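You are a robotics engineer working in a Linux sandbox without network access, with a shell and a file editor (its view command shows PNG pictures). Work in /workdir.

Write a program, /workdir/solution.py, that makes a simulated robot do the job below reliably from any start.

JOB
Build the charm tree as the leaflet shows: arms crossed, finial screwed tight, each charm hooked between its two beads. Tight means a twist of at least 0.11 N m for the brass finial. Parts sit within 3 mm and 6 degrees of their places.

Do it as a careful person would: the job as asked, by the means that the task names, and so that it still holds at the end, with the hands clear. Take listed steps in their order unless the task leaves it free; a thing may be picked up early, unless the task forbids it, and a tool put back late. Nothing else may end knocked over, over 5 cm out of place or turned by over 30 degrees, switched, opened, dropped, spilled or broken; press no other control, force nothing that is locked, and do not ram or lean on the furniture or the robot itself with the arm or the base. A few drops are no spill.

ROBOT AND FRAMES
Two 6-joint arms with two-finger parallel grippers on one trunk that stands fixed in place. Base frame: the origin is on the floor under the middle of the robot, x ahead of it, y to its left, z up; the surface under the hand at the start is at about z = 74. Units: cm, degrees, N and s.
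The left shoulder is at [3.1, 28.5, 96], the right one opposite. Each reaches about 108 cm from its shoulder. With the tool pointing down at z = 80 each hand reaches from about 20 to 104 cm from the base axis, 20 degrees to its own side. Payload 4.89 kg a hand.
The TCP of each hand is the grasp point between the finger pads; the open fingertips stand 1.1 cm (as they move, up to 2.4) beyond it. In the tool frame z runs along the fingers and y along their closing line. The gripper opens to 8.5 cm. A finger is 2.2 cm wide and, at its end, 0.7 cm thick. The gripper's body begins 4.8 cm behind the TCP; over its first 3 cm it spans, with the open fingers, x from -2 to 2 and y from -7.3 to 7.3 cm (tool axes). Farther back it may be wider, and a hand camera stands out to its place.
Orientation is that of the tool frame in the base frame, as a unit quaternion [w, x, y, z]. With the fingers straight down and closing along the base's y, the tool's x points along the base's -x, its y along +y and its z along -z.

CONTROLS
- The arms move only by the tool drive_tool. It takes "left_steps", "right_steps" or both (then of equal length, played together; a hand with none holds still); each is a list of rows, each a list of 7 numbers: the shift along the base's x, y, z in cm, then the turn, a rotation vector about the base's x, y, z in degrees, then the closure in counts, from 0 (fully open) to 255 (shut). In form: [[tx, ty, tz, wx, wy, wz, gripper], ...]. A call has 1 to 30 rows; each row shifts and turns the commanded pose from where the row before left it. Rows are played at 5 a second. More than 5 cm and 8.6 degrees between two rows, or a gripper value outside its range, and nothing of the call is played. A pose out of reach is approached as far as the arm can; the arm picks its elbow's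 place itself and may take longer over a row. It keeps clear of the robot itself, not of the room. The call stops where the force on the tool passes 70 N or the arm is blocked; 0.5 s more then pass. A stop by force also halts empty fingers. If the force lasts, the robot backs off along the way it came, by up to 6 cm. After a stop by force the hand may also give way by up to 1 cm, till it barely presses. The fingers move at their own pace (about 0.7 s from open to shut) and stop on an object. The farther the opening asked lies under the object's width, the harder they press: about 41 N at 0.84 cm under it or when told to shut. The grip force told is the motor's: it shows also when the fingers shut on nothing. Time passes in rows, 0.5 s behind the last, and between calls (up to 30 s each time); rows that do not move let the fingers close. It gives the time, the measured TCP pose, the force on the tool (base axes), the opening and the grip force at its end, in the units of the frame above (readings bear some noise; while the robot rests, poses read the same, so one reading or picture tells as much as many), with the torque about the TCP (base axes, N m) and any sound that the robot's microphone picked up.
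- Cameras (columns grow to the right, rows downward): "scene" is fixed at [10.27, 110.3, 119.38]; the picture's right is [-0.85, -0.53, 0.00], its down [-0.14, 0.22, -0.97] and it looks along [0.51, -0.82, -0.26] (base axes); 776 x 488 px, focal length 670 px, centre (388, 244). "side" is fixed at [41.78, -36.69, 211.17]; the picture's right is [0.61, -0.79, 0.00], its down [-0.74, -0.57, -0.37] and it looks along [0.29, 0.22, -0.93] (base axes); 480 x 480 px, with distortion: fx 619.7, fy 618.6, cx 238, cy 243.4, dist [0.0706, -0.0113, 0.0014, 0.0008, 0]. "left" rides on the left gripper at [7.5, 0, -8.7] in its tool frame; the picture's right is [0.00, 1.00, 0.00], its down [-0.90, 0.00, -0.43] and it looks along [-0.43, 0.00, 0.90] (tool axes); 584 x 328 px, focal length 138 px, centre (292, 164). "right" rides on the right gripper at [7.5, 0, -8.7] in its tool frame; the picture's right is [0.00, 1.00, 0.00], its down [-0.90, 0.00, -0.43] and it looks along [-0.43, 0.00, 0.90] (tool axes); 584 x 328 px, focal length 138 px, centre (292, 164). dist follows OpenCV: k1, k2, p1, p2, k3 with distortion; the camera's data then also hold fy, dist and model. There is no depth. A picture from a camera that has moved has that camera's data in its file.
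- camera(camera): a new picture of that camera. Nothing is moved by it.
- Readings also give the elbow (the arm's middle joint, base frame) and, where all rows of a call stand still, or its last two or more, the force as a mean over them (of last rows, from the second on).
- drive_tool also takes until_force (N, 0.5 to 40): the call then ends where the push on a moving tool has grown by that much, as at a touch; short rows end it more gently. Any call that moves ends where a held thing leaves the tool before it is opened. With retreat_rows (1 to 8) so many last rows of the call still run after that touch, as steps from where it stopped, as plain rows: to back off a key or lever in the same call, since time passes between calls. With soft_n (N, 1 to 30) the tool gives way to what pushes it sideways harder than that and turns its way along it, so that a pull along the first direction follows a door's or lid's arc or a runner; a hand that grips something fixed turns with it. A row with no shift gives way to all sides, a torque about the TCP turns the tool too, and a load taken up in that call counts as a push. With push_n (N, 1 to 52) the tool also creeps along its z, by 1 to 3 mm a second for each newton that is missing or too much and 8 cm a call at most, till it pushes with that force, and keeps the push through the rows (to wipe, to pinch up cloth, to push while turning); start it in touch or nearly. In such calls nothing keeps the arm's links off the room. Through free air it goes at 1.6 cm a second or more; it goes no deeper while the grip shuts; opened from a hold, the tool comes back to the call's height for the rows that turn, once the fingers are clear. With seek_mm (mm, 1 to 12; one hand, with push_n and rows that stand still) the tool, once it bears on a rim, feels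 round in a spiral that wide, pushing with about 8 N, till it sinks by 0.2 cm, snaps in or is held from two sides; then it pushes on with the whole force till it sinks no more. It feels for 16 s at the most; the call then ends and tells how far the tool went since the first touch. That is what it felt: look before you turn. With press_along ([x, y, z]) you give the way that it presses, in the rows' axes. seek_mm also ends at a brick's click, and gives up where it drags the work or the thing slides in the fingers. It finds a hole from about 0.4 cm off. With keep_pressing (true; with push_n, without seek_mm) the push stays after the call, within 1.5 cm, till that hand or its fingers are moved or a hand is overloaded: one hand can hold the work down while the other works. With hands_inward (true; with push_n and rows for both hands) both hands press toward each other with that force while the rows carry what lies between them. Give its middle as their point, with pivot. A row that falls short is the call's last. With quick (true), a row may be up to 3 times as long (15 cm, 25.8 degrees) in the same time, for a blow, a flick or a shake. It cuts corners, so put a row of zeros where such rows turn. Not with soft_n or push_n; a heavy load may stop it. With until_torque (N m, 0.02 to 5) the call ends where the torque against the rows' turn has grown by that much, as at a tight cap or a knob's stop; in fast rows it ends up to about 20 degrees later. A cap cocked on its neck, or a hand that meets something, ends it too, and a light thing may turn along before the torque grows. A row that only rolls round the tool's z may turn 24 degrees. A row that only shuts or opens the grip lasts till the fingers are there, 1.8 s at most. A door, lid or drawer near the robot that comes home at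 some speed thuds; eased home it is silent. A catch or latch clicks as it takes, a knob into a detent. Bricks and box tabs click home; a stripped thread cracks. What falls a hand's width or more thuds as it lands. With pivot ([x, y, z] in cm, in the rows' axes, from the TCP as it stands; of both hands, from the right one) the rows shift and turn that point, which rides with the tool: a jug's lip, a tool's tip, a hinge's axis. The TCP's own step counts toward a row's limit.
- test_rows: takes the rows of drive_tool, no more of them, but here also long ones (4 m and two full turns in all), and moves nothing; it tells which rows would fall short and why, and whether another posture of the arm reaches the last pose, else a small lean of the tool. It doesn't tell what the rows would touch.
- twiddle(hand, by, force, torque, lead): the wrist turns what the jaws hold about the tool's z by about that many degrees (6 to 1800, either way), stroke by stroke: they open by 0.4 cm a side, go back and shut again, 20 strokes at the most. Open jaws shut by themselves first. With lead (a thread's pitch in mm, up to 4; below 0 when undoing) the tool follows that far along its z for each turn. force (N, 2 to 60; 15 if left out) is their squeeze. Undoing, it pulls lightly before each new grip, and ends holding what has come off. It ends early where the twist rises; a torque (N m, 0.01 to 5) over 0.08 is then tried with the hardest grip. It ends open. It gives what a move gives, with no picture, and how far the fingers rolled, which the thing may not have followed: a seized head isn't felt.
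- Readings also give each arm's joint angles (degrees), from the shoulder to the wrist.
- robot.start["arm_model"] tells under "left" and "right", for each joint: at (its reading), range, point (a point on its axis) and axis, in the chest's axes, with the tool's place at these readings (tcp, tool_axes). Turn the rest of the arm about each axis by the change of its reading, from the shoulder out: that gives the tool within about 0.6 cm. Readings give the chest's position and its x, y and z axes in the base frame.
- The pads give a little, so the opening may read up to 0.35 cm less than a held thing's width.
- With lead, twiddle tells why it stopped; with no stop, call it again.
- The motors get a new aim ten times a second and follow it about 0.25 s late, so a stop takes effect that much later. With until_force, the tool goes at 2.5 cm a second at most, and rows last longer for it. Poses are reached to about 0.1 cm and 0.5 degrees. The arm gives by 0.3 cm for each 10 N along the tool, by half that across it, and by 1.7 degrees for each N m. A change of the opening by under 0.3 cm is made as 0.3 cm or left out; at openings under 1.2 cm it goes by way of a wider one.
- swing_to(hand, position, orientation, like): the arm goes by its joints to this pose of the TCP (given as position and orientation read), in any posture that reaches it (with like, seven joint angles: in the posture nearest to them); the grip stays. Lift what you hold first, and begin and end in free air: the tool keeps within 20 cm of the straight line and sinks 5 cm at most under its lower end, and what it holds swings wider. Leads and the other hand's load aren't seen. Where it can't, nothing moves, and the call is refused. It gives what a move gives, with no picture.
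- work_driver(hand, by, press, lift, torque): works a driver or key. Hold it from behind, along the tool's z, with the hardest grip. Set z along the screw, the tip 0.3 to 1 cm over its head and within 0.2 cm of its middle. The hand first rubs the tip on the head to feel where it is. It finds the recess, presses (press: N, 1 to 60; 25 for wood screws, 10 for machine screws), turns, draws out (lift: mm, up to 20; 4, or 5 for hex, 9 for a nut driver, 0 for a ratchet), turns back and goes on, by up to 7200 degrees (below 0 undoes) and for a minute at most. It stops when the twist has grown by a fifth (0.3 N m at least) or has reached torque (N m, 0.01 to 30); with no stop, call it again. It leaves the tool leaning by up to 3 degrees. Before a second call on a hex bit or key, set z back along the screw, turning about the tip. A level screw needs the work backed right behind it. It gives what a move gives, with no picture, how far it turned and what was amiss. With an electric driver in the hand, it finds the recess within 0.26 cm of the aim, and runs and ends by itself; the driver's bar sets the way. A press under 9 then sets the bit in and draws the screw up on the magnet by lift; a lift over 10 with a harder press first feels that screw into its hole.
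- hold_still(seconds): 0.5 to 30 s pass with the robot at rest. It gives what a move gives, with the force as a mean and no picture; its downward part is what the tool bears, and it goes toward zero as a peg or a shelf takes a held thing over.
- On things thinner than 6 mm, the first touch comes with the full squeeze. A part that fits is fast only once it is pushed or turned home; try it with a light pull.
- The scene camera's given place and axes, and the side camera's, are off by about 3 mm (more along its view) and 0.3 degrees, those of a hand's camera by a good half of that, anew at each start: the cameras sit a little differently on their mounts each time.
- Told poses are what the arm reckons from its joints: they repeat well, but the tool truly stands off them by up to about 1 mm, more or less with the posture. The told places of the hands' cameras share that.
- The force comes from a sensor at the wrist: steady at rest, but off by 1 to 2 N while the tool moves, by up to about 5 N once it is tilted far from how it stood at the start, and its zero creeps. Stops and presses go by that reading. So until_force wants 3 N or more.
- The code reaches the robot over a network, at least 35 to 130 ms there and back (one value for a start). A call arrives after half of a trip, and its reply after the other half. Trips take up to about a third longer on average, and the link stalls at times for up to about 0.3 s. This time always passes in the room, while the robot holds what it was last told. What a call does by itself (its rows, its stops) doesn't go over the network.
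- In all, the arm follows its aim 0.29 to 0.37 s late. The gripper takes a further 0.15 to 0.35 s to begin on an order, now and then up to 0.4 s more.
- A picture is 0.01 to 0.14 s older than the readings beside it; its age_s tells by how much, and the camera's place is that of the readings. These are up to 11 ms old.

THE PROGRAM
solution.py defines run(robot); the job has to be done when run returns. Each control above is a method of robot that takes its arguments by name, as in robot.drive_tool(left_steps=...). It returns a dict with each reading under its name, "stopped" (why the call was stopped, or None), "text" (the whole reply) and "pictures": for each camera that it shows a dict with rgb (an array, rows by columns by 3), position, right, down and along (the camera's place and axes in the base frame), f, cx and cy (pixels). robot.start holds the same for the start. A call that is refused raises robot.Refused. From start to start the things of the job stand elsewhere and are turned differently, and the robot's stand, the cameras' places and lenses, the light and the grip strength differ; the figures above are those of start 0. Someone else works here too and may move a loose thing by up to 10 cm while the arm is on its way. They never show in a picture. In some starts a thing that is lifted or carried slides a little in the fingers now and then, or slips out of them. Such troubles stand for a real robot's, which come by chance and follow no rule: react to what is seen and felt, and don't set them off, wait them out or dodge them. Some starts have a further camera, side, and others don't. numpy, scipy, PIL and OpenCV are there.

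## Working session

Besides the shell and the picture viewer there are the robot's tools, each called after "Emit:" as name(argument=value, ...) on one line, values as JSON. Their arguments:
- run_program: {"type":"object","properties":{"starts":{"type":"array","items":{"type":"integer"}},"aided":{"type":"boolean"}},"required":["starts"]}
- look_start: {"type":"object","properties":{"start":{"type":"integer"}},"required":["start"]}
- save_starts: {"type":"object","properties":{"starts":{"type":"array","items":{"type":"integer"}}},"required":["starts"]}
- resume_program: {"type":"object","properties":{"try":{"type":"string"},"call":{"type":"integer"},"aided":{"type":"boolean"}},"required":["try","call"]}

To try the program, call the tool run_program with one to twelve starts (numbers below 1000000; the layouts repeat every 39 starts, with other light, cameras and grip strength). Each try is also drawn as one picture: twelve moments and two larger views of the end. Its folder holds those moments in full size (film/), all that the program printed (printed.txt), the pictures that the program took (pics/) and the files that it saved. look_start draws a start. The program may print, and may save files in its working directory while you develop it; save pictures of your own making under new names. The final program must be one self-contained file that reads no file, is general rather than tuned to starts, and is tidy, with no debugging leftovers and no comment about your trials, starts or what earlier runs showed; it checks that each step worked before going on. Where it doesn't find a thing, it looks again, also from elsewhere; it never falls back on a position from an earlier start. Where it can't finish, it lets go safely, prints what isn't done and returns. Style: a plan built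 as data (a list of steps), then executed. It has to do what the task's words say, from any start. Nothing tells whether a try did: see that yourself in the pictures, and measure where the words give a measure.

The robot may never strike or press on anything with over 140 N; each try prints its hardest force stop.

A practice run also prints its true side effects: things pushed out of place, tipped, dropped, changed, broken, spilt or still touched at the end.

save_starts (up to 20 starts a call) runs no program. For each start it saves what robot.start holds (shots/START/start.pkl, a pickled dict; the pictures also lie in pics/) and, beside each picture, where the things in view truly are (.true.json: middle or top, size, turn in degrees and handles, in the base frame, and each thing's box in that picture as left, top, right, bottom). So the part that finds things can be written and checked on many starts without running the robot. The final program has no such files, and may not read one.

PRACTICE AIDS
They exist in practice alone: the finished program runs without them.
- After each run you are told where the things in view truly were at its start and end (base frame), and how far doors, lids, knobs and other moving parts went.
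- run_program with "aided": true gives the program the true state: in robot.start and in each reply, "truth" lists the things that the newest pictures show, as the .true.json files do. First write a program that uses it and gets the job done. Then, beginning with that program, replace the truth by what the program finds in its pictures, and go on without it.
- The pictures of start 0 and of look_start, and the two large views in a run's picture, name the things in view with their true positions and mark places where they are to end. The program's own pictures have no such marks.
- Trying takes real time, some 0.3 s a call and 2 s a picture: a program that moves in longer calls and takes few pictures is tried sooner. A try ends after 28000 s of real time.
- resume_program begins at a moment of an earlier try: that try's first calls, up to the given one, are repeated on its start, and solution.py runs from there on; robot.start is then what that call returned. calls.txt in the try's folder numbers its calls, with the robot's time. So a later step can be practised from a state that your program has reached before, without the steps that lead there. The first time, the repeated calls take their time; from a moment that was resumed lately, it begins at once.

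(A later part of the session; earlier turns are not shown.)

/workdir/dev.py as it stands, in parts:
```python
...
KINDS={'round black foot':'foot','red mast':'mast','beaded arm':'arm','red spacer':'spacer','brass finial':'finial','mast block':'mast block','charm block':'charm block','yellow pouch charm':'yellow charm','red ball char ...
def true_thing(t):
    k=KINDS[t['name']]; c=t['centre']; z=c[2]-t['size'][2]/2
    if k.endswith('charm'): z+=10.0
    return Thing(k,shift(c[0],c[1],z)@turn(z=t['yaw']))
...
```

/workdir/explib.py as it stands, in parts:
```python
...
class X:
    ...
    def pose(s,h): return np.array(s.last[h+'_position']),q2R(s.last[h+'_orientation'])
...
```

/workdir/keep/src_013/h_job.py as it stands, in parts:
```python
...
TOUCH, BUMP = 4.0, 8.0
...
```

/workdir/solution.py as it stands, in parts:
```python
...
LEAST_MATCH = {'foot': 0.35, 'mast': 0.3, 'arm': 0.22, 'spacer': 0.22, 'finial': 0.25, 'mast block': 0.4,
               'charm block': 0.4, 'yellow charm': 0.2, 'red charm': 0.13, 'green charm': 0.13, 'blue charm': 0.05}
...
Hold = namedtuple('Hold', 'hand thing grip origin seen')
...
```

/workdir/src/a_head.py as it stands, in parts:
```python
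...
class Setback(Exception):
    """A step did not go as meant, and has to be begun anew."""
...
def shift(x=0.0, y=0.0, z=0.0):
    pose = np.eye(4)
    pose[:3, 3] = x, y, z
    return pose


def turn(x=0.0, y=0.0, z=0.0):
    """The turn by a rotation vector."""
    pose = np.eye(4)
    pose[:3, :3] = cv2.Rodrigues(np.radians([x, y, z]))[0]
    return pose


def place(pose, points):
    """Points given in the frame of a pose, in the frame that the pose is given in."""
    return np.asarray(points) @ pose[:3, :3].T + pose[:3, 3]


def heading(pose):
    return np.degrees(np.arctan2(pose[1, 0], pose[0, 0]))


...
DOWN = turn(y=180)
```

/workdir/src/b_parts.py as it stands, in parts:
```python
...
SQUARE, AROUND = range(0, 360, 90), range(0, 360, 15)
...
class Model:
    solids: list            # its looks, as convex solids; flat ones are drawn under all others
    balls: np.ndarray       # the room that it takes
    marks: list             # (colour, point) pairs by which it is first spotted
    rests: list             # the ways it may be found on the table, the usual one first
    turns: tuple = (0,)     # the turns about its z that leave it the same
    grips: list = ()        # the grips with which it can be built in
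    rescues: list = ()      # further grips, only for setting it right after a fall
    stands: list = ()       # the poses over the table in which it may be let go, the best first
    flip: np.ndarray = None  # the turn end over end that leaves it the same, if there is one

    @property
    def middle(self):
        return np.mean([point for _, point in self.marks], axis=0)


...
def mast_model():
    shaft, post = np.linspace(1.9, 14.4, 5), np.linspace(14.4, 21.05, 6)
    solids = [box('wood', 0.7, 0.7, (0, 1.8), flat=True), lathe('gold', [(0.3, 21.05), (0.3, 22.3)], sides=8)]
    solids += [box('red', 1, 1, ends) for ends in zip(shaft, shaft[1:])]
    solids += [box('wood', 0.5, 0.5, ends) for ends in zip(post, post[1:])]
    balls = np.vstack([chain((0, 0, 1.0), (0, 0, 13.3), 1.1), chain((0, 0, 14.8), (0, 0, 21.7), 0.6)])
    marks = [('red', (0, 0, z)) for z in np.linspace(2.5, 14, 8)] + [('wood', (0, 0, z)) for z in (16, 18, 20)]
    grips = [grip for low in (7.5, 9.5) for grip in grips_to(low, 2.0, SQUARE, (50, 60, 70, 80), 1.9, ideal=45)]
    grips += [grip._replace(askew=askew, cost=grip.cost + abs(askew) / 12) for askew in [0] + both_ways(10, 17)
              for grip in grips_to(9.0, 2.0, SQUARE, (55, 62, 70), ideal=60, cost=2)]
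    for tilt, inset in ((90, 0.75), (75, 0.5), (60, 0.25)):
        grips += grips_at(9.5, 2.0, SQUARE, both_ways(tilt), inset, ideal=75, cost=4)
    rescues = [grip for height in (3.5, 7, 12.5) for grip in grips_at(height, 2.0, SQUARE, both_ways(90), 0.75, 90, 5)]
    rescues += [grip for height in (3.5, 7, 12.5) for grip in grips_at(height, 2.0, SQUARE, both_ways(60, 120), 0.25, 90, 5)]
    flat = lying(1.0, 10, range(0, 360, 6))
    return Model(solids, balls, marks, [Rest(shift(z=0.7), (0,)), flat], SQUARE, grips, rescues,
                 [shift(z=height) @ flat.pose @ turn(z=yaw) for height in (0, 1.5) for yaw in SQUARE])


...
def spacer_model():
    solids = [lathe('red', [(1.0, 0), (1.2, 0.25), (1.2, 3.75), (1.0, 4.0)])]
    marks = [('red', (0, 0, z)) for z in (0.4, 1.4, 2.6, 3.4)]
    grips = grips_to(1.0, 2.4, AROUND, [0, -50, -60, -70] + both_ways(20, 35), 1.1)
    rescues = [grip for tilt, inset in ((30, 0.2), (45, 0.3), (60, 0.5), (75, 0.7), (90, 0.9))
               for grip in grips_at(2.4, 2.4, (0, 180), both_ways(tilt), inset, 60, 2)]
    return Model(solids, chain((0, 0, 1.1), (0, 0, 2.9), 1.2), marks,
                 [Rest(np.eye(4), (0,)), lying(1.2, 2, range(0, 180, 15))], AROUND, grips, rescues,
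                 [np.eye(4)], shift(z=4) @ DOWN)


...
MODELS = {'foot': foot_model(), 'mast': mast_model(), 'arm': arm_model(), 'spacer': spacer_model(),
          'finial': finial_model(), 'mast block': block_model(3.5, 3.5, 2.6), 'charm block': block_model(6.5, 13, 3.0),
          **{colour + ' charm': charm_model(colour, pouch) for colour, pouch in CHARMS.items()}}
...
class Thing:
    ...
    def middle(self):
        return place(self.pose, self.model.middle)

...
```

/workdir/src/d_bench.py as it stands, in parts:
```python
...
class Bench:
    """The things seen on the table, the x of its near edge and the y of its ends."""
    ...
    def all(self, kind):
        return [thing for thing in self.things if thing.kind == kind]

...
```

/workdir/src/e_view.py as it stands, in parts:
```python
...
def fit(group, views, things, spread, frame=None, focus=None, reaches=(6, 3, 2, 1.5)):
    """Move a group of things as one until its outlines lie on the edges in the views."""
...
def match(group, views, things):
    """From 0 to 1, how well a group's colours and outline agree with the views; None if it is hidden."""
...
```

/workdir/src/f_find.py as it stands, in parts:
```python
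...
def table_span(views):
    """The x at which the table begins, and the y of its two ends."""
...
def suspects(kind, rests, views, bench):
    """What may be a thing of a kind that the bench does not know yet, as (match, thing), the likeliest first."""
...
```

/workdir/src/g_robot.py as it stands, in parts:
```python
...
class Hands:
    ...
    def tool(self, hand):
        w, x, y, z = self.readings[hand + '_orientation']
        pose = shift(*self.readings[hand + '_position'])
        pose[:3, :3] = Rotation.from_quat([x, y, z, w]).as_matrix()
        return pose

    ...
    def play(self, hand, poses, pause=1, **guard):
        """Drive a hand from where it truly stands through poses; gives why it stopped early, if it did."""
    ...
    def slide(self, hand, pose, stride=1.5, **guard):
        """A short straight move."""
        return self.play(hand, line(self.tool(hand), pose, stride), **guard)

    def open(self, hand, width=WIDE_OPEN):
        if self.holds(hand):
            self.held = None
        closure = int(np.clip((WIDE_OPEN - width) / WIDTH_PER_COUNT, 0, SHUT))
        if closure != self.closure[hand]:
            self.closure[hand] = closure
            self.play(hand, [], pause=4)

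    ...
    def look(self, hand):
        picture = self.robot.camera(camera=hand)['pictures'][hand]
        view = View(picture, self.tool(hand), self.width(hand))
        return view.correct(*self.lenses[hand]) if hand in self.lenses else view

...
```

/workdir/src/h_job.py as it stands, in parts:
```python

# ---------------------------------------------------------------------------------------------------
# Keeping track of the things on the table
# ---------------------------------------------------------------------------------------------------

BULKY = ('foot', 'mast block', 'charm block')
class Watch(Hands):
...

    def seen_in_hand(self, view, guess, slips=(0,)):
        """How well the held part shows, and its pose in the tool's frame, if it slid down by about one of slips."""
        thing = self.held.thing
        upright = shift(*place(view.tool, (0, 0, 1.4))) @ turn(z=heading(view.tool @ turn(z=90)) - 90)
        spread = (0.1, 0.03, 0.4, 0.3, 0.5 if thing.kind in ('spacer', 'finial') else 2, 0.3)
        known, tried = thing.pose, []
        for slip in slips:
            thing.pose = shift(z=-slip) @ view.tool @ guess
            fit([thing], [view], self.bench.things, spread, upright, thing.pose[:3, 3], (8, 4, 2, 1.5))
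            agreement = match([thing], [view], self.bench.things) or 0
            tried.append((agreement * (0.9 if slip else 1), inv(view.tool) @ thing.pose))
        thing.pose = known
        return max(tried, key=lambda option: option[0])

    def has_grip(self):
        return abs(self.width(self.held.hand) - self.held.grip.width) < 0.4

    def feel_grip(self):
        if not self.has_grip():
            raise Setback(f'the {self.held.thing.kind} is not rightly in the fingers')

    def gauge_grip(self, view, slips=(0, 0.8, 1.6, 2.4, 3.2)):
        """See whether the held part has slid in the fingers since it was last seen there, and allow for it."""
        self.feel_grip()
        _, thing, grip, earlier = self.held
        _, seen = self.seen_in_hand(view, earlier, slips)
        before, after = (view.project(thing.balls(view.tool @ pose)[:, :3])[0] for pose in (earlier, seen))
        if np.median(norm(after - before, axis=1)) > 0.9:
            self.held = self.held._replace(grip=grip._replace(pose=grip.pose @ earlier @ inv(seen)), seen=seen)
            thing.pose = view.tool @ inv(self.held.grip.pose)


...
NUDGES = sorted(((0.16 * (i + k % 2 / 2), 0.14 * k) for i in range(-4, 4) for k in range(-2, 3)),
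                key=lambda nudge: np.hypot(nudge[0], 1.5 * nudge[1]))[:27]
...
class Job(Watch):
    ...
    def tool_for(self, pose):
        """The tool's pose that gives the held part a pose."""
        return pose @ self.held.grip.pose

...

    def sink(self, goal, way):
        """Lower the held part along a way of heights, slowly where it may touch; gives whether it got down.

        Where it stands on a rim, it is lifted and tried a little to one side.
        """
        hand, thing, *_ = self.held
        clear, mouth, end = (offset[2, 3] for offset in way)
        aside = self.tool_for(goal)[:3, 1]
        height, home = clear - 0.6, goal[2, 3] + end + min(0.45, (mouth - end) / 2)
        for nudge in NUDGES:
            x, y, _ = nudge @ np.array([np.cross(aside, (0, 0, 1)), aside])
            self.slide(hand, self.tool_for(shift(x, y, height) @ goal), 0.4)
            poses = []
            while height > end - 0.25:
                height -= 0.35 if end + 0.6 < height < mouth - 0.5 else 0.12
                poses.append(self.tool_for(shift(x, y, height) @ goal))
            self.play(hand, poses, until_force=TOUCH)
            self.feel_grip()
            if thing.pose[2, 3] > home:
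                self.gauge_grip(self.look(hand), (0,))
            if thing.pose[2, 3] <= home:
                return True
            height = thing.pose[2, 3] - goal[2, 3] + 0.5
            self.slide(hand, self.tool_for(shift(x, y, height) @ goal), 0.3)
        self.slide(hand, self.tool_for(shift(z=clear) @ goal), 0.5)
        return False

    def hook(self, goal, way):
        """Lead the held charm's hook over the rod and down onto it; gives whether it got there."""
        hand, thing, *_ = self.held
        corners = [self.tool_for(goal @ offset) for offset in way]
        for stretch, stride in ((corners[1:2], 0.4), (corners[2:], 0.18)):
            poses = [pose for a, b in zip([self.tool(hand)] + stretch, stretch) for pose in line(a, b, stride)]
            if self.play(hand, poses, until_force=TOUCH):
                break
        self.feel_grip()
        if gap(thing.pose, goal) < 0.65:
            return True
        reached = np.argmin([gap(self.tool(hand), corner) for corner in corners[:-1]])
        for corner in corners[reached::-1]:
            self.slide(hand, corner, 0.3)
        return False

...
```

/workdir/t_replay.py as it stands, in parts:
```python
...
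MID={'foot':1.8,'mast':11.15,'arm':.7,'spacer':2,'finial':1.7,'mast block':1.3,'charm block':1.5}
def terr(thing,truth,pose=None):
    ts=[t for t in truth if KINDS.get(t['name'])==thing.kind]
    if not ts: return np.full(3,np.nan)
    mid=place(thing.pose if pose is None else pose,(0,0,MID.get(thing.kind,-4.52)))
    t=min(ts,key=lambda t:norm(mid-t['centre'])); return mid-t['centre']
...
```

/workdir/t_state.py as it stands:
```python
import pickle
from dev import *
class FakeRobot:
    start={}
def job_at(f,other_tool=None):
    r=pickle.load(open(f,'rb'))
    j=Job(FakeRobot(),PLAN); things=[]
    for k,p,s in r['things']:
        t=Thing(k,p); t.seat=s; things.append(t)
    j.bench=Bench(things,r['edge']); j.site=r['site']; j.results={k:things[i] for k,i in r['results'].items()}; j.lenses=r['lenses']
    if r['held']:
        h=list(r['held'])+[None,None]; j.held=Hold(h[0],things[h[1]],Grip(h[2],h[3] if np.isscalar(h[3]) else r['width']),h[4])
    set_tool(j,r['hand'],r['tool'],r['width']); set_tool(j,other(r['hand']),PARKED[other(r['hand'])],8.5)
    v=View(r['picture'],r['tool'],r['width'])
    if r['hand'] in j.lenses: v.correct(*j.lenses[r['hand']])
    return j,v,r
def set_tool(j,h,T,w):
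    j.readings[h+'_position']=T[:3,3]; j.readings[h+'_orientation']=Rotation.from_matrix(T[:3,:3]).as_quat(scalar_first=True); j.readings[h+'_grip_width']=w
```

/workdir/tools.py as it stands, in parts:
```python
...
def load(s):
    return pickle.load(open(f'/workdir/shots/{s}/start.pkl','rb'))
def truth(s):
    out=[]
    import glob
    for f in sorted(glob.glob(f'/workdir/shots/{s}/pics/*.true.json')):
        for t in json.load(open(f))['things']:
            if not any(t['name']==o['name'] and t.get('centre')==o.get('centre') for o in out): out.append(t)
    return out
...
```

```bash
cd /workdir && cat > t2.py <<'EOF'
# dataset of (reference view, later view, true slide) for tuning the gauge
from t_state import *
from t_replay import terr,MID
import glob,sys,time
np.set_printoptions(precision=2,suppress=True,linewidth=200)
SL={'mast':5,'spacer':2.5}
def seen(j,view,guess,slips,spread):
    thing=j.held.thing
    upright = shift(*place(view.tool, (0, 0, 1.4))) @ turn(z=heading(view.tool @ turn(z=90)) - 90)
    tried=[]
    for slip in slips:
        thing.pose = shift(z=-slip) @ view.tool @ guess
        fit([thing], [view], j.bench.things, spread, upright, thing.pose[:3, 3], REACH)
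        tried.append(((match([thing], [view], j.bench.things) or 0)*(.9 if slip else 1), inv(view.tool) @ thing.pose))
    return max(tried,key=lambda o:o[0])
rows=[]
REACH=(4,2,1.5)
for folder in sorted(glob.glob('runs/013_start*[0-9]')):
    last=None
    for f in sorted(glob.glob(folder+'/v[0-9]*.pkl'))[6:]:
        r=pickle.load(open(f,'rb'))
        if not r['held'] or not r['truth']: continue
        j,v,r=job_at(f); t=j.held.thing
        small=t.kind in('spacer','finial')
        spread=(.05,.03,.4,.3,.3 if small else 1.5,.3)
        if r['held'][4] is None:
            ref=inv(r['tool'])@shift(*-terr(t,r['truth']))@t.pose
            m0,last=seen(j,v,ref,[0],spread)
        elif last is not None:
            t.pose=r['tool']@last; mu=match([t],[v],j.bench.things) or 0
            m,now=seen(j,v,last,np.arange(0,SL.get(t.kind,1),.5),spread)
            e1=terr(t,r['truth'],r['tool']@ref); e2=terr(t,r['truth'],r['tool']@now@inv(last)@ref)
            rows.append((t.kind,f[5:],e1,e2,m0,mu,m))
pickle.dump(rows,open('v/gauge.pk','wb'))
for k,f,e1,e2,m0,mu,m in sorted(rows,key=lambda r:(r[0].split()[-1],-r[6]/(r[5]+.01))):
    if norm(e1)>.2 or norm(e2)>.22 or m>1.15*mu: print('%-12s'%k,f,e1,e2,'m0 %.2f unmoved %.2f new %.2f ratio %.2f'%(m0,mu,m,m/(mu+.01)))
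EOF
export OMP_NUM_THREADS=1; time python3 t2.py
```

```text
arm          013_start11/v030.pkl [-0.02  0.01  0.46] [-0.04  0.04 -0.03] m0 0.56 unmoved 0.25 new 0.59 ratio 2.31
arm          013_start11/v020.pkl [-0.08 -0.    0.41] [-0.06  0.05  0.18] m0 0.52 unmoved 0.31 new 0.61 ratio 1.90
arm          013_start5/v039.pkl [-0.04 -0.09 -0.03] [-0.01 -0.01  0.07] m0 0.60 unmoved 0.31 new 0.56 ratio 1.76
arm          013_start2/v038.pkl [ 0.01 -0.06  0.2 ] [-0.06 -0.04  0.17] m0 0.62 unmoved 0.33 new 0.56 ratio 1.65
arm          013_start10/v020.pkl [-0.04  0.11 -0.05] [0.06 0.05 0.02] m0 0.49 unmoved 0.35 new 0.54 ratio 1.48
arm          013_start8/v020.pkl [-0.01 -0.04  0.25] [-0.04 -0.06 -0.1 ] m0 0.58 unmoved 0.41 new 0.58 ratio 1.39
arm          013_start5/v029.pkl [0.04 0.03 0.25] [-0.01 -0.01 -0.01] m0 0.58 unmoved 0.40 new 0.57 ratio 1.39
arm          013_start3/v020.pkl [-0.04 -0.    0.21] [-0.03  0.02 -0.02] m0 0.49 unmoved 0.44 new 0.58 ratio 1.28
arm          013_start14/v020.pkl [-0.05 -0.03  0.06] [-0.07 -0.    0.05] m0 0.38 unmoved 0.51 new 0.60 ratio 1.16
red charm    013_start14/v053.pkl [ 0.02 -0.12  0.37] [ 0.04 -0.07  0.06] m0 0.51 unmoved 0.20 new 0.39 ratio 1.84
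red charm    013_start14/v058.pkl [-0.05  0.06  0.27] [ 0.03  0.03 -0.1 ] m0 0.35 unmoved 0.24 new 0.41 ratio 1.60
yellow charm 013_start14/v043.pkl [ 0.1  -0.04  0.52] [ 0.01 -0.02  0.31] m0 0.38 unmoved 0.25 new 0.37 ratio 1.41
yellow charm 013_start6/v047.pkl [-0.01  0.04  0.05] [-0.05  0.03  0.3 ] m0 0.41 unmoved 0.31 new 0.41 ratio 1.27
yellow charm 013_start2/v055.pkl [ 0.15 -0.05  0.22] [0.04 0.02 0.31] m0 0.40 unmoved 0.29 new 0.38 ratio 1.27
blue charm   013_start11/v072.pkl [0.04 0.02 0.26] [0.03 0.05 0.06] m0 0.44 unmoved 0.36 new 0.46 ratio 1.25
red charm    013_start8/v052.pkl [ 0.11 -0.03  0.38] [ 0.03 -0.01  0.21] m0 0.51 unmoved 0.33 new 0.42 ratio 1.23
green charm  013_start14/v068.pkl [0.09 0.06 0.05] [ 0.06  0.03 -0.06] m0 0.39 unmoved 0.38 new 0.48 ratio 1.22
red charm    013_start7/v052.pkl [-0.   -0.02  0.06] [-0.03  0.    0.18] m0 0.48 unmoved 0.38 new 0.46 ratio 1.18
red charm    013_start2/v065.pkl [0.08 0.   0.01] [ 0.02  0.05 -0.08] m0 0.40 unmoved 0.35 new 0.42 ratio 1.17
green charm  013_start14/v063.pkl [-0.01 -0.04  0.02] [0.03 0.   0.06] m0 0.47 unmoved 0.36 new 0.43 ratio 1.16
red charm    013_start6/v057.pkl [ 0.14 -0.06 -0.07] [ 0.21 -0.04  0.18] m0 0.26 unmoved 0.18 new 0.22 ratio 1.16
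blue charm   013_start13/v072.pkl [-0.22 -0.03  0.  ] [-0.17 -0.04 -0.08] m0 0.42 unmoved 0.34 new 0.40 ratio 1.14
green charm  013_start2/v070.pkl [-0.01 -0.04 -0.03] [ 0.05 -0.01 -0.09] m0 0.49 unmoved 0.42 new 0.49 ratio 1.13
blue charm   013_start3/v072.pkl [-0.08  0.02  0.02] [-0.09  0.08 -0.04] m0 0.46 unmoved 0.41 new 0.47 ratio 1.13
red charm    013_start5/v061.pkl [ 0.02 -0.07 -0.06] [-0.03 -0.04 -0.09] m0 0.44 unmoved 0.38 new 0.44 ratio 1.12
yellow charm 013_start12/v055.pkl [-0.04  0.04  0.04] [0.01 0.01 0.02] m0 0.48 unmoved 0.38 new 0.44 ratio 1.12
red charm    013_start6/v052.pkl [ 0.22  0.03 -0.05] [0.19 0.05 0.1 ] m0 0.35 unmoved 0.29 new 0.33 ratio 1.10
green charm  013_start11/v067.pkl [-0.19  0.11 -0.01] [-0.16  0.08  0.05] m0 0.43 unmoved 0.50 new 0.55 ratio 1.10
red charm    013_start13/v052.pkl [-0.13 -0.08 -0.04] [-0.16 -0.04  0.17] m0 0.43 unmoved 0.36 new 0.40 ratio 1.07
green charm  013_start13/v062.pkl [-0.23 -0.09 -0.03] [-0.22 -0.14 -0.05] m0 0.51 unmoved 0.50 new 0.53 ratio 1.05
red charm    013_start13/v057.pkl [-0.12  0.17  0.05] [-0.13  0.13 -0.04] m0 0.33 unmoved 0.40 new 0.43 ratio 1.05
blue charm   013_start11/v077.pkl [-0.17  0.12 -0.02] [-0.16  0.07 -0.05] m0 0.42 unmoved 0.39 new 0.41 ratio 1.05
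green charm  013_start13/v067.pkl [-0.22 -0.07 -0.04] [-0.21 -0.08 -0.08] m0 0.43 unmoved 0.51 new 0.52 ratio 0.99
finial       013_start8/v035.pkl [-0.05  0.08  0.02] [-0.06  0.07 -0.39] m0 0.40 unmoved 0.26 new 0.51 ratio 1.89
finial       013_start14/v035.pkl [-0.02 -0.04 -0.01] [-0.03 -0.02 -0.15] m0 0.47 unmoved 0.24 new 0.31 ratio 1.22
finial       013_start14/v036.pkl [-0.03 -0.07 -0.02] [-0.05 -0.04 -0.14] m0 0.47 unmoved 0.26 new 0.32 ratio 1.20
finial       013_start11/v035.pkl [ 0.01  0.05 -0.04] [ 0.01  0.04 -0.12] m0 0.51 unmoved 0.43 new 0.52 ratio 1.18
foot         013_start3/v010.pkl [-0.08  0.05  0.35] [-0.06  0.03 -0.01] m0 0.66 unmoved 0.42 new 0.67 ratio 1.56
foot         013_start2/v018.pkl [-0.11 -0.01  0.08] [-0.06 -0.01  0.01] m0 0.66 unmoved 0.57 new 0.69 ratio 1.19
mast         013_start1/v026.pkl [ 1.69 -0.8   2.76] [ 1.69 -0.81  0.39] m0 0.69 unmoved 0.02 new 0.04 ratio 1.46
mast         013_start1/v025.pkl [ 0.24 -1.21  2.67] [ 0.24 -1.2   0.3 ] m0 0.69 unmoved 0.01 new 0.02 ratio 1.38
mast         013_start6/v015.pkl [-0.08  0.06  0.  ] [-0.02  0.06  0.01] m0 0.70 unmoved 0.52 new 0.68 ratio 1.29
mast         013_start3/v015.pkl [-0.04 -0.    0.04] [0.01 0.02 0.06] m0 0.74 unmoved 0.55 new 0.70 ratio 1.24
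mast         013_start14/v015.pkl [ 0.05 -0.02  0.19] [ 0.06 -0.04  0.03] m0 0.74 unmoved 0.61 new 0.73 ratio 1.17
mast         013_start1/v024.pkl [ 0.09 -0.8   2.34] [ 0.1 -0.8  0.2] m0 0.69 unmoved 0.02 new 0.03 ratio 0.99
spacer       013_start3/v025.pkl [ 0.02  0.   -0.01] [ 0.05 -0.03 -0.18] m0 0.70 unmoved 0.29 new 0.52 ratio 1.77
spacer       013_start13/v025.pkl [-0.04  0.01 -0.02] [-0.04  0.    0.3 ] m0 0.35 unmoved 0.22 new 0.32 ratio 1.35
spacer       013_start10/v025.pkl [-0.04 -0.   -0.  ] [-0.01  0.05  0.03] m0 0.52 unmoved 0.40 new 0.53 ratio 1.30
spacer       013_start6/v025.pkl [ 0.01  0.18 -0.09] [ 0.04  0.14 -0.13] m0 0.52 unmoved 0.40 new 0.48 ratio 1.19
spacer       013_start11/v025.pkl [-0.06  0.07  0.01] [-0.07  0.05 -0.09] m0 0.62 unmoved 0.60 new 0.71 ratio 1.16
spacer       013_start5/v034.pkl [ 0.04  0.08 -0.  ] [ 0.04  0.06 -0.06] m0 0.38 unmoved 0.36 new 0.42 ratio 1.13
spacer       013_start2/v033.pkl [ 0.07 -0.06 -0.01] [ 0.07 -0.07 -0.36] m0 0.53 unmoved 0.49 new 0.55 ratio 1.09
spacer       013_start12/v033.pkl [ 0.   -0.03 -0.03] [ 0.01 -0.03 -0.29] m0 0.63 unmoved 0.49 new 0.51 ratio 1.02
spacer       013_start8/v025.pkl [0.02 0.07 0.05] [ 0.03  0.06 -0.26] m0 0.64 unmoved 0.54 new 0.46 ratio 0.84
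spacer       013_start7/v025.pkl [-0.03  0.   -0.02] [-0.02 -0.   -0.26] m0 0.57 unmoved 0.59 new 0.44 ratio 0.74
real	0m41.273s
user	0m39.734s
sys	0m0.618s
```

```bash
cd /workdir && python3 - <<'EOF'
p='/workdir/src/h_job.py'; s=open(p).read()
def rep(a,b,n=1):
    global s
    assert s.count(a)>=1,a
    s=s.replace(a,b)
old=s[s.index("    def seen_in_hand("):s.index("    def has_grip(self):")]
rep(old,'''    def seen_in_hand(self, view, guess, slips=(0,)):
        """How well the held part shows, and its pose in the tool's frame, if it slid down by about one of slips.

        It keeps to the guess unless the view speaks clearly against it.
        """
        thing, things = self.held.thing, self.bench.things
        upright = shift(*place(view.tool, (0, 0, 1.4))) @ turn(z=heading(view.tool @ turn(z=90)) - 90)
        spread = (0.05, 0.03, 0.4, 0.3, 0.3 if thing.kind in ('spacer', 'finial') else 1.5, 0.3)
        known, thing.pose = thing.pose, view.tool @ guess
        tried = [(1.2 * (match([thing], [view], things) or 0), guess)] if self.held.seen is not None else []
        for slip in slips:
            thing.pose = shift(z=-slip) @ view.tool @ guess
            fit([thing], [view], things, spread, upright, thing.pose[:3, 3], (4, 2, 1.5))
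            tried.append(((0.9 if slip else 1) * (match([thing], [view], things) or 0), inv(view.tool) @ thing.pose))
        thing.pose = known
        return max(tried, key=lambda option: option[0])

''')
old=s[s.index("    def gauge_grip("):s.index("\n\n# ---------------------------------------------------------------------------------------------------\n# The job")]
rep(old,'''    def regrip(self, change):
        """Allow for a change, in the tool's frame, of the held part's pose."""
        hand, thing, grip, seen = self.held
        self.held = Hold(hand, thing, grip._replace(pose=grip.pose @ inv(change)), seen)
        thing.pose = self.tool(hand) @ inv(self.held.grip.pose)

    def gauge_grip(self, view):
        """See whether the held part has slid in the fingers since it was last seen there, and allow for it."""
        self.feel_grip()
        _, thing, _, earlier = self.held
        agreement, seen = self.seen_in_hand(view, earlier, np.arange(0, thing.model.slack, 0.5))
        if agreement < LEAST_MATCH[thing.kind] / 2:
            raise Setback(f'the {thing.kind} has turned in the fingers')
        self.held = self.held._replace(seen=seen)
        self.regrip(seen @ inv(earlier))
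''')
old=s[s.index("    def sink(self"):s.index("    def hook(self")]
rep(old,'''    def touch_down(self, goal, way, nudge, height):
        """Lower the held part from a height beside a goal, slowly where it may touch; gives the height reached."""
        hand, thing, *_ = self.held
        _, mouth, end = (offset[2, 3] for offset in way)
        aside = self.tool_for(goal)[:3, 1]
        x, y, _ = nudge @ np.array([np.cross(aside, (0, 0, 1)), aside])
        self.slide(hand, shift(z=max(goal[2, 3] + height - thing.pose[2, 3], 0)) @ self.tool(hand), 0.3, pause=0)
        self.slide(hand, self.tool_for(shift(x, y, height) @ goal), 0.4)
        poses = []
        while height > end - 0.35:
            height -= 0.35 if end + 0.9 < height < mouth - 0.5 else 0.12
            poses.append(self.tool_for(shift(x, y, height) @ goal))
        self.play(hand, poses, until_force=TOUCH)
        self.feel_grip()
        return thing.pose[2, 3] - goal[2, 3]

    def sink(self, goal, way):
        """Lower the held part along a way of heights; gives whether it got down.

        Where it stands on a rim, it is lifted and tried a little to one side. Where the way from the rim
        down is too short to be judged by eye, the rim's height is felt first.
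        """
        hand = self.held.hand
        clear, mouth, end = (offset[2, 3] for offset in way)
        height = clear - 0.5
        if mouth - end < 1:
            error = self.touch_down(goal, way, (0, 0.55), height) - mouth
            self.regrip(shift(*(-error * self.tool(hand)[2, :3])))
            height = mouth + 0.4
        for nudge in NUDGES:
            reached = self.touch_down(goal, way, nudge, height)
            if reached > end + 0.8 and abs(reached - mouth) > 0.35:
                with suppress(Setback):
                    self.gauge_grip(self.look(hand))
                reached = self.held.thing.pose[2, 3] - goal[2, 3]
            if reached < end + min(0.8, 0.6 * (mouth - end)):
                return True
            height = reached + 0.45
        self.slide(hand, shift(z=clear - reached) @ self.tool(hand), 0.5)
        return False

''')
open(p,'w').write(s)
p='/workdir/src/b_parts.py'; s=open(p).read()
rep("    flip: np.ndarray = None  # the turn end over end that leaves it the same, if there is one\n","    flip: np.ndarray = None  # the turn end over end that leaves it the same, if there is one\n    slack: float = 1.0      # how far it can slide in the fingers and still be held\n")
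rep("for height in (0, 1.5) for yaw in SQUARE])","for height in (0, 1.5) for yaw in SQUARE], slack=5.0)")
rep("[np.eye(4)], shift(z=4) @ DOWN)","[np.eye(4)], shift(z=4) @ DOWN, 2.5)")
open(p,'w').write(s)
EOF
cat > t_seek.py <<'EOF'
# rough guesses on the survey views of run 014
from t_state import *
from t_find import load_views
import glob,time,sys
np.set_printoptions(precision=1,suppress=True,linewidth=200)
for d in sorted(glob.glob('runs/014_start*[0-9]')):
    fs=[f for f in sorted(glob.glob(d+'/v[0-9]*.pkl')) if pickle.load(open(f,'rb'))['tag'].startswith('look_around')][-12:]
    js=[job_at(f) for f in fs]; views=[x[1] for x in js]
    tr=[t for t in pickle.load(open(d+'/truth.pkl','rb')) if t['name'] in KINDS]
    b=Bench((),*table_span(views))
    fallen=[]
    for t in tr:
        k=KINDS[t['name']]
        if t['centre'][2]<70: continue
        if k in('foot','arm') or 'block' in k: b.things.append(true_thing(t))
        else: fallen.append(t)
    for x in js[0][0].bench.things:
        if 'block' in x.kind and not b.all(x.kind): b.things.append(x)
    base=list(b.things)
    for t in fallen:
        k=KINDS[t['name']]
        # the others are known if upright
        b.things=base+[true_thing(u) for u in fallen if u is not t and u.get('tilt',0)<10]
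        t0=time.time(); sus=suspects(k,MODELS[k].rests,views,b); tried=[]; rank=None
        for m,th in sus:
            if all(norm(th.middle()-q)>2 for q in tried):
                tried.append(th.middle())
                e=norm(place(th.pose,(0,0,{'mast':11.15,'spacer':2,'finial':1.7}.get(k,-4.52)))-t['centre']) if t.get('tilt',0)<10 or 'charm' not in k else max(0,norm(th.middle()-t['centre'])-1.1)
                if e<2.5 and rank is None: rank=(len(tried),round(e,1),round(m,2))
        print(d[5:],'%-12s'%k,np.array(t['centre']),'tilt',t.get('tilt',0),'rank',rank,'of',len(tried),'%.1fs'%(time.time()-t0),flush=True)
EOF
export OMP_NUM_THREADS=1; time python3 t_seek.py
```

```text
014_start12 mast         [88.9 14.1 75. ] tilt 90 rank (1, np.float64(0.1), np.float64(0.6)) of 8 2.6s
014_start12 spacer       [82.9 18.1 76. ] tilt 0 rank (1, np.float64(0.1), np.float64(0.67)) of 5 1.1s
014_start12 yellow charm [83.1 -9.7 79.9] tilt 1 rank (1, np.float64(0.2), np.float64(0.33)) of 8 3.1s
014_start12 yellow charm [ 78.4 -25.2  76. ] tilt 108 rank (1, 0, np.float64(0.11)) of 7 1.9s
014_start12 red charm    [69.3 -2.8 79.5] tilt 0 rank (1, np.float64(0.2), np.float64(0.37)) of 12 3.3s
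014_start12 red charm    [90.  -9.2 79.9] tilt 0 rank (1, np.float64(0.2), np.float64(0.29)) of 11 3.5s
014_start12 green charm  [ 83.6 -17.6  79.9] tilt 0 rank (1, np.float64(0.2), np.float64(0.32)) of 5 2.1s
014_start12 green charm  [ 76.  -10.1  79.9] tilt 0 rank (1, np.float64(0.2), np.float64(0.35)) of 4 1.9s
014_start12 blue charm   [ 71.8 -16.7  82.5] tilt 0 rank (1, np.float64(0.2), np.float64(0.22)) of 4 2.0s
014_start12 blue charm   [80.  -6.6 78.4] tilt 61 rank (1, 0, np.float64(0.14)) of 4 2.0s
014_start12 finial       [61.3 16.3 75.1] tilt 128 rank (1, np.float64(0.2), np.float64(0.72)) of 4 1.2s
014_start13 mast         [102.3  14.6  85.8] tilt 0 rank (1, np.float64(0.1), np.float64(0.61)) of 5 1.9s
014_start13 spacer       [97.9 22.6 75.2] tilt 90 rank (1, np.float64(0.2), np.float64(0.69)) of 2 0.6s
014_start13 yellow charm [ 88.  -21.5  79.5] tilt 0 rank (1, np.float64(0.4), np.float64(0.42)) of 9 3.6s
014_start13 yellow charm [ 78.3 -29.9  78.7] tilt 104 rank (1, np.float64(0.3), np.float64(0.16)) of 5 2.3s
014_start13 red charm    [ 77.9 -12.4  79.5] tilt 0 rank (1, np.float64(0.4), np.float64(0.38)) of 5 1.7s
014_start13 red charm    [88.3 -4.6 81.1] tilt 0 rank (1, np.float64(1.4), np.float64(0.14)) of 4 1.5s
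014_start13 green charm  [ 90.4 -33.2  79.9] tilt 0 rank (1, np.float64(0.3), np.float64(0.22)) of 4 1.9s
014_start13 green charm  [ 82.8 -25.8  79.9] tilt 0 rank (1, np.float64(0.2), np.float64(0.25)) of 4 1.8s
014_start13 blue charm   [68.7  3.1 75.8] tilt 99 rank (1, 0, np.float64(0.08)) of 2 1.1s
014_start13 blue charm   [ 96.9 -29.9  82.5] tilt 0 rank (1, np.float64(0.4), np.float64(0.16)) of 6 2.5s
014_start13 finial       [91.2 17.4 75.7] tilt 0 rank (1, np.float64(0.2), np.float64(0.64)) of 4 1.3s
014_start16 mast         [85.5 18.7 85.8] tilt 0 rank (1, np.float64(0.2), np.float64(0.52)) of 5 2.2s
014_start16 spacer       [91.2 34.6 76. ] tilt 0 rank (1, np.float64(0.1), np.float64(0.5)) of 1 0.6s
014_start16 yellow charm [78.3 -1.1 79.5] tilt 0 rank (1, np.float64(0.2), np.float64(0.34)) of 6 2.0s
014_start16 yellow charm [ 74.8 -26.5  82.5] tilt 0 rank (1, np.float64(0.1), np.float64(0.3)) of 7 2.6s
014_start16 red charm    [ 65.6 -20.   79.9] tilt 0 rank (1, np.float64(0.1), np.float64(0.27)) of 4 1.6s
014_start16 red charm    [ 85.6 -16.4  82.5] tilt 0 rank (1, np.float64(0.2), np.float64(0.36)) of 7 3.1s
014_start16 green charm  [ 80.  -27.1  79.9] tilt 0 rank (1, np.float64(0.2), np.float64(0.28)) of 4 1.8s
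014_start16 green charm  [ 72.5 -19.6  79.9] tilt 0 rank (1, np.float64(0.2), np.float64(0.28)) of 3 2.0s
014_start16 blue charm   [ 69.7 -12.   79.5] tilt 0 rank (1, np.float64(0.4), np.float64(0.29)) of 5 2.3s
014_start16 blue charm   [ 81.2 -14.3  79.5] tilt 0 rank (1, np.float64(0.4), np.float64(0.26)) of 5 2.1s
014_start16 finial       [81.3 31.  75.7] tilt 0 rank (1, np.float64(0.1), np.float64(0.52)) of 5 1.1s
014_start2 mast         [67.6  2.6 75.7] tilt 97 rank (1, np.float64(0.7), np.float64(0.39)) of 8 3.3s
014_start2 spacer       [87.2 18.1 76. ] tilt 0 rank (1, np.float64(0.1), np.float64(0.57)) of 5 1.2s
014_start2 yellow charm [76.5  5.  79.5] tilt 0 rank (1, np.float64(0.2), np.float64(0.36)) of 7 2.2s
014_start2 yellow charm [ 73.5 -21.2  82.5] tilt 0 rank (1, np.float64(0.2), np.float64(0.29)) of 7 2.9s
014_start2 red charm    [ 66.  -15.1  82.5] tilt 0 rank (1, np.float64(0.1), np.float64(0.3)) of 9 3.2s
014_start2 red charm    [ 86.4 -18.   79.9] tilt 8 rank (1, np.float64(0.2), np.float64(0.28)) of 11 3.7s
014_start2 green charm  [ 78.2 -25.6  79.9] tilt 0 rank (1, np.float64(0.1), np.float64(0.31)) of 4 1.7s
014_start2 green charm  [ 72.7 -15.5  82.5] tilt 0 rank (1, np.float64(0.1), np.float64(0.34)) of 5 2.2s
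014_start2 blue charm   [ 64.3 -24.5  79.9] tilt 0 rank (1, np.float64(0.3), np.float64(0.14)) of 5 1.7s
014_start2 blue charm   [ 90.2 -11.5  75.9] tilt 82 rank (1, 0, np.float64(0.1)) of 3 1.6s
014_start2 finial       [74.   7.4 75.1] tilt 128 rank (1, np.float64(0.9), np.float64(0.62)) of 1 0.6s
014_start6 mast         [ 61.1 -14.3  75. ] tilt 90 rank (1, np.float64(0.1), np.float64(0.48)) of 8 2.5s
014_start6 spacer       [89.4  8.6 75.2] tilt 90 rank (1, np.float64(0.1), np.float64(0.65)) of 5 1.2s
014_start6 yellow charm [73.2  4.7 76.4] tilt 70 rank (1, np.float64(0.2), np.float64(0.14)) of 6 1.8s
014_start6 yellow charm [ 74.2 -15.6  82.5] tilt 0 rank (1, np.float64(0.1), np.float64(0.34)) of 5 1.8s
014_start6 red charm    [70.4 -4.7 79.5] tilt 0 rank (1, np.float64(0.1), np.float64(0.39)) of 11 2.9s
014_start6 red charm    [81.8  5.1 76.1] tilt 76 rank (1, 0, np.float64(0.23)) of 12 3.0s
014_start6 green charm  [80.8 -0.9 76.6] tilt 68 rank (1, np.float64(0.4), np.float64(0.22)) of 4 1.7s
014_start6 green charm  [75.4 -8.6 79.9] tilt 0 rank (1, np.float64(0.4), np.float64(0.31)) of 8 2.6s
014_start6 blue charm   [72.8 -0.9 75.9] tilt 90 rank (1, 0, np.float64(0.05)) of 2 1.1s
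014_start6 blue charm   [85.8  3.1 79.5] tilt 0 rank (1, np.float64(0.1), np.float64(0.21)) of 5 1.6s
014_start6 finial       [82.1 19.2 75.7] tilt 0 rank (1, np.float64(0.3), np.float64(0.56)) of 4 1.1s
014_start7 mast         [68.4 18.1 75. ] tilt 90 rank (1, np.float64(0.1), np.float64(0.66)) of 8 2.9s
014_start7 spacer       [82.6 44.3 76. ] tilt 0 rank (1, np.float64(0.1), np.float64(0.72)) of 4 1.3s
014_start7 yellow charm [83.5 -9.1 82.5] tilt 0 rank (1, np.float64(0.1), np.float64(0.43)) of 7 3.5s
014_start7 yellow charm [ 76.4 -17.5  79.9] tilt 0 rank (1, np.float64(0.1), np.float64(0.38)) of 4 1.8s
014_start7 red charm    [73.4 -5.4 79.5] tilt 0 rank (1, np.float64(0.1), np.float64(0.4)) of 11 3.9s
014_start7 red charm    [ 91.6 -12.2  79.9] tilt 0 rank (1, np.float64(0.2), np.float64(0.28)) of 10 4.1s
014_start7 green charm  [ 83.3 -18.9  79.9] tilt 0 rank (1, np.float64(0.0), np.float64(0.24)) of 8 3.3s
014_start7 green charm  [ 80.9 -12.9  79.5] tilt 64 rank (1, 0, np.float64(0.17)) of 5 2.6s
014_start7 blue charm   [ 70.1 -10.1  82.5] tilt 0 rank (1, np.float64(0.1), np.float64(0.21)) of 6 2.5s
014_start7 blue charm   [ 89.3 -18.1  82.5] tilt 0 rank (1, np.float64(0.1), np.float64(0.24)) of 7 3.4s
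014_start7 finial       [79.  24.8 75.7] tilt 0 rank (1, np.float64(0.0), np.float64(0.72)) of 5 1.0s
real	2m24.498s
user	2m21.020s
sys	0m0.312s
```

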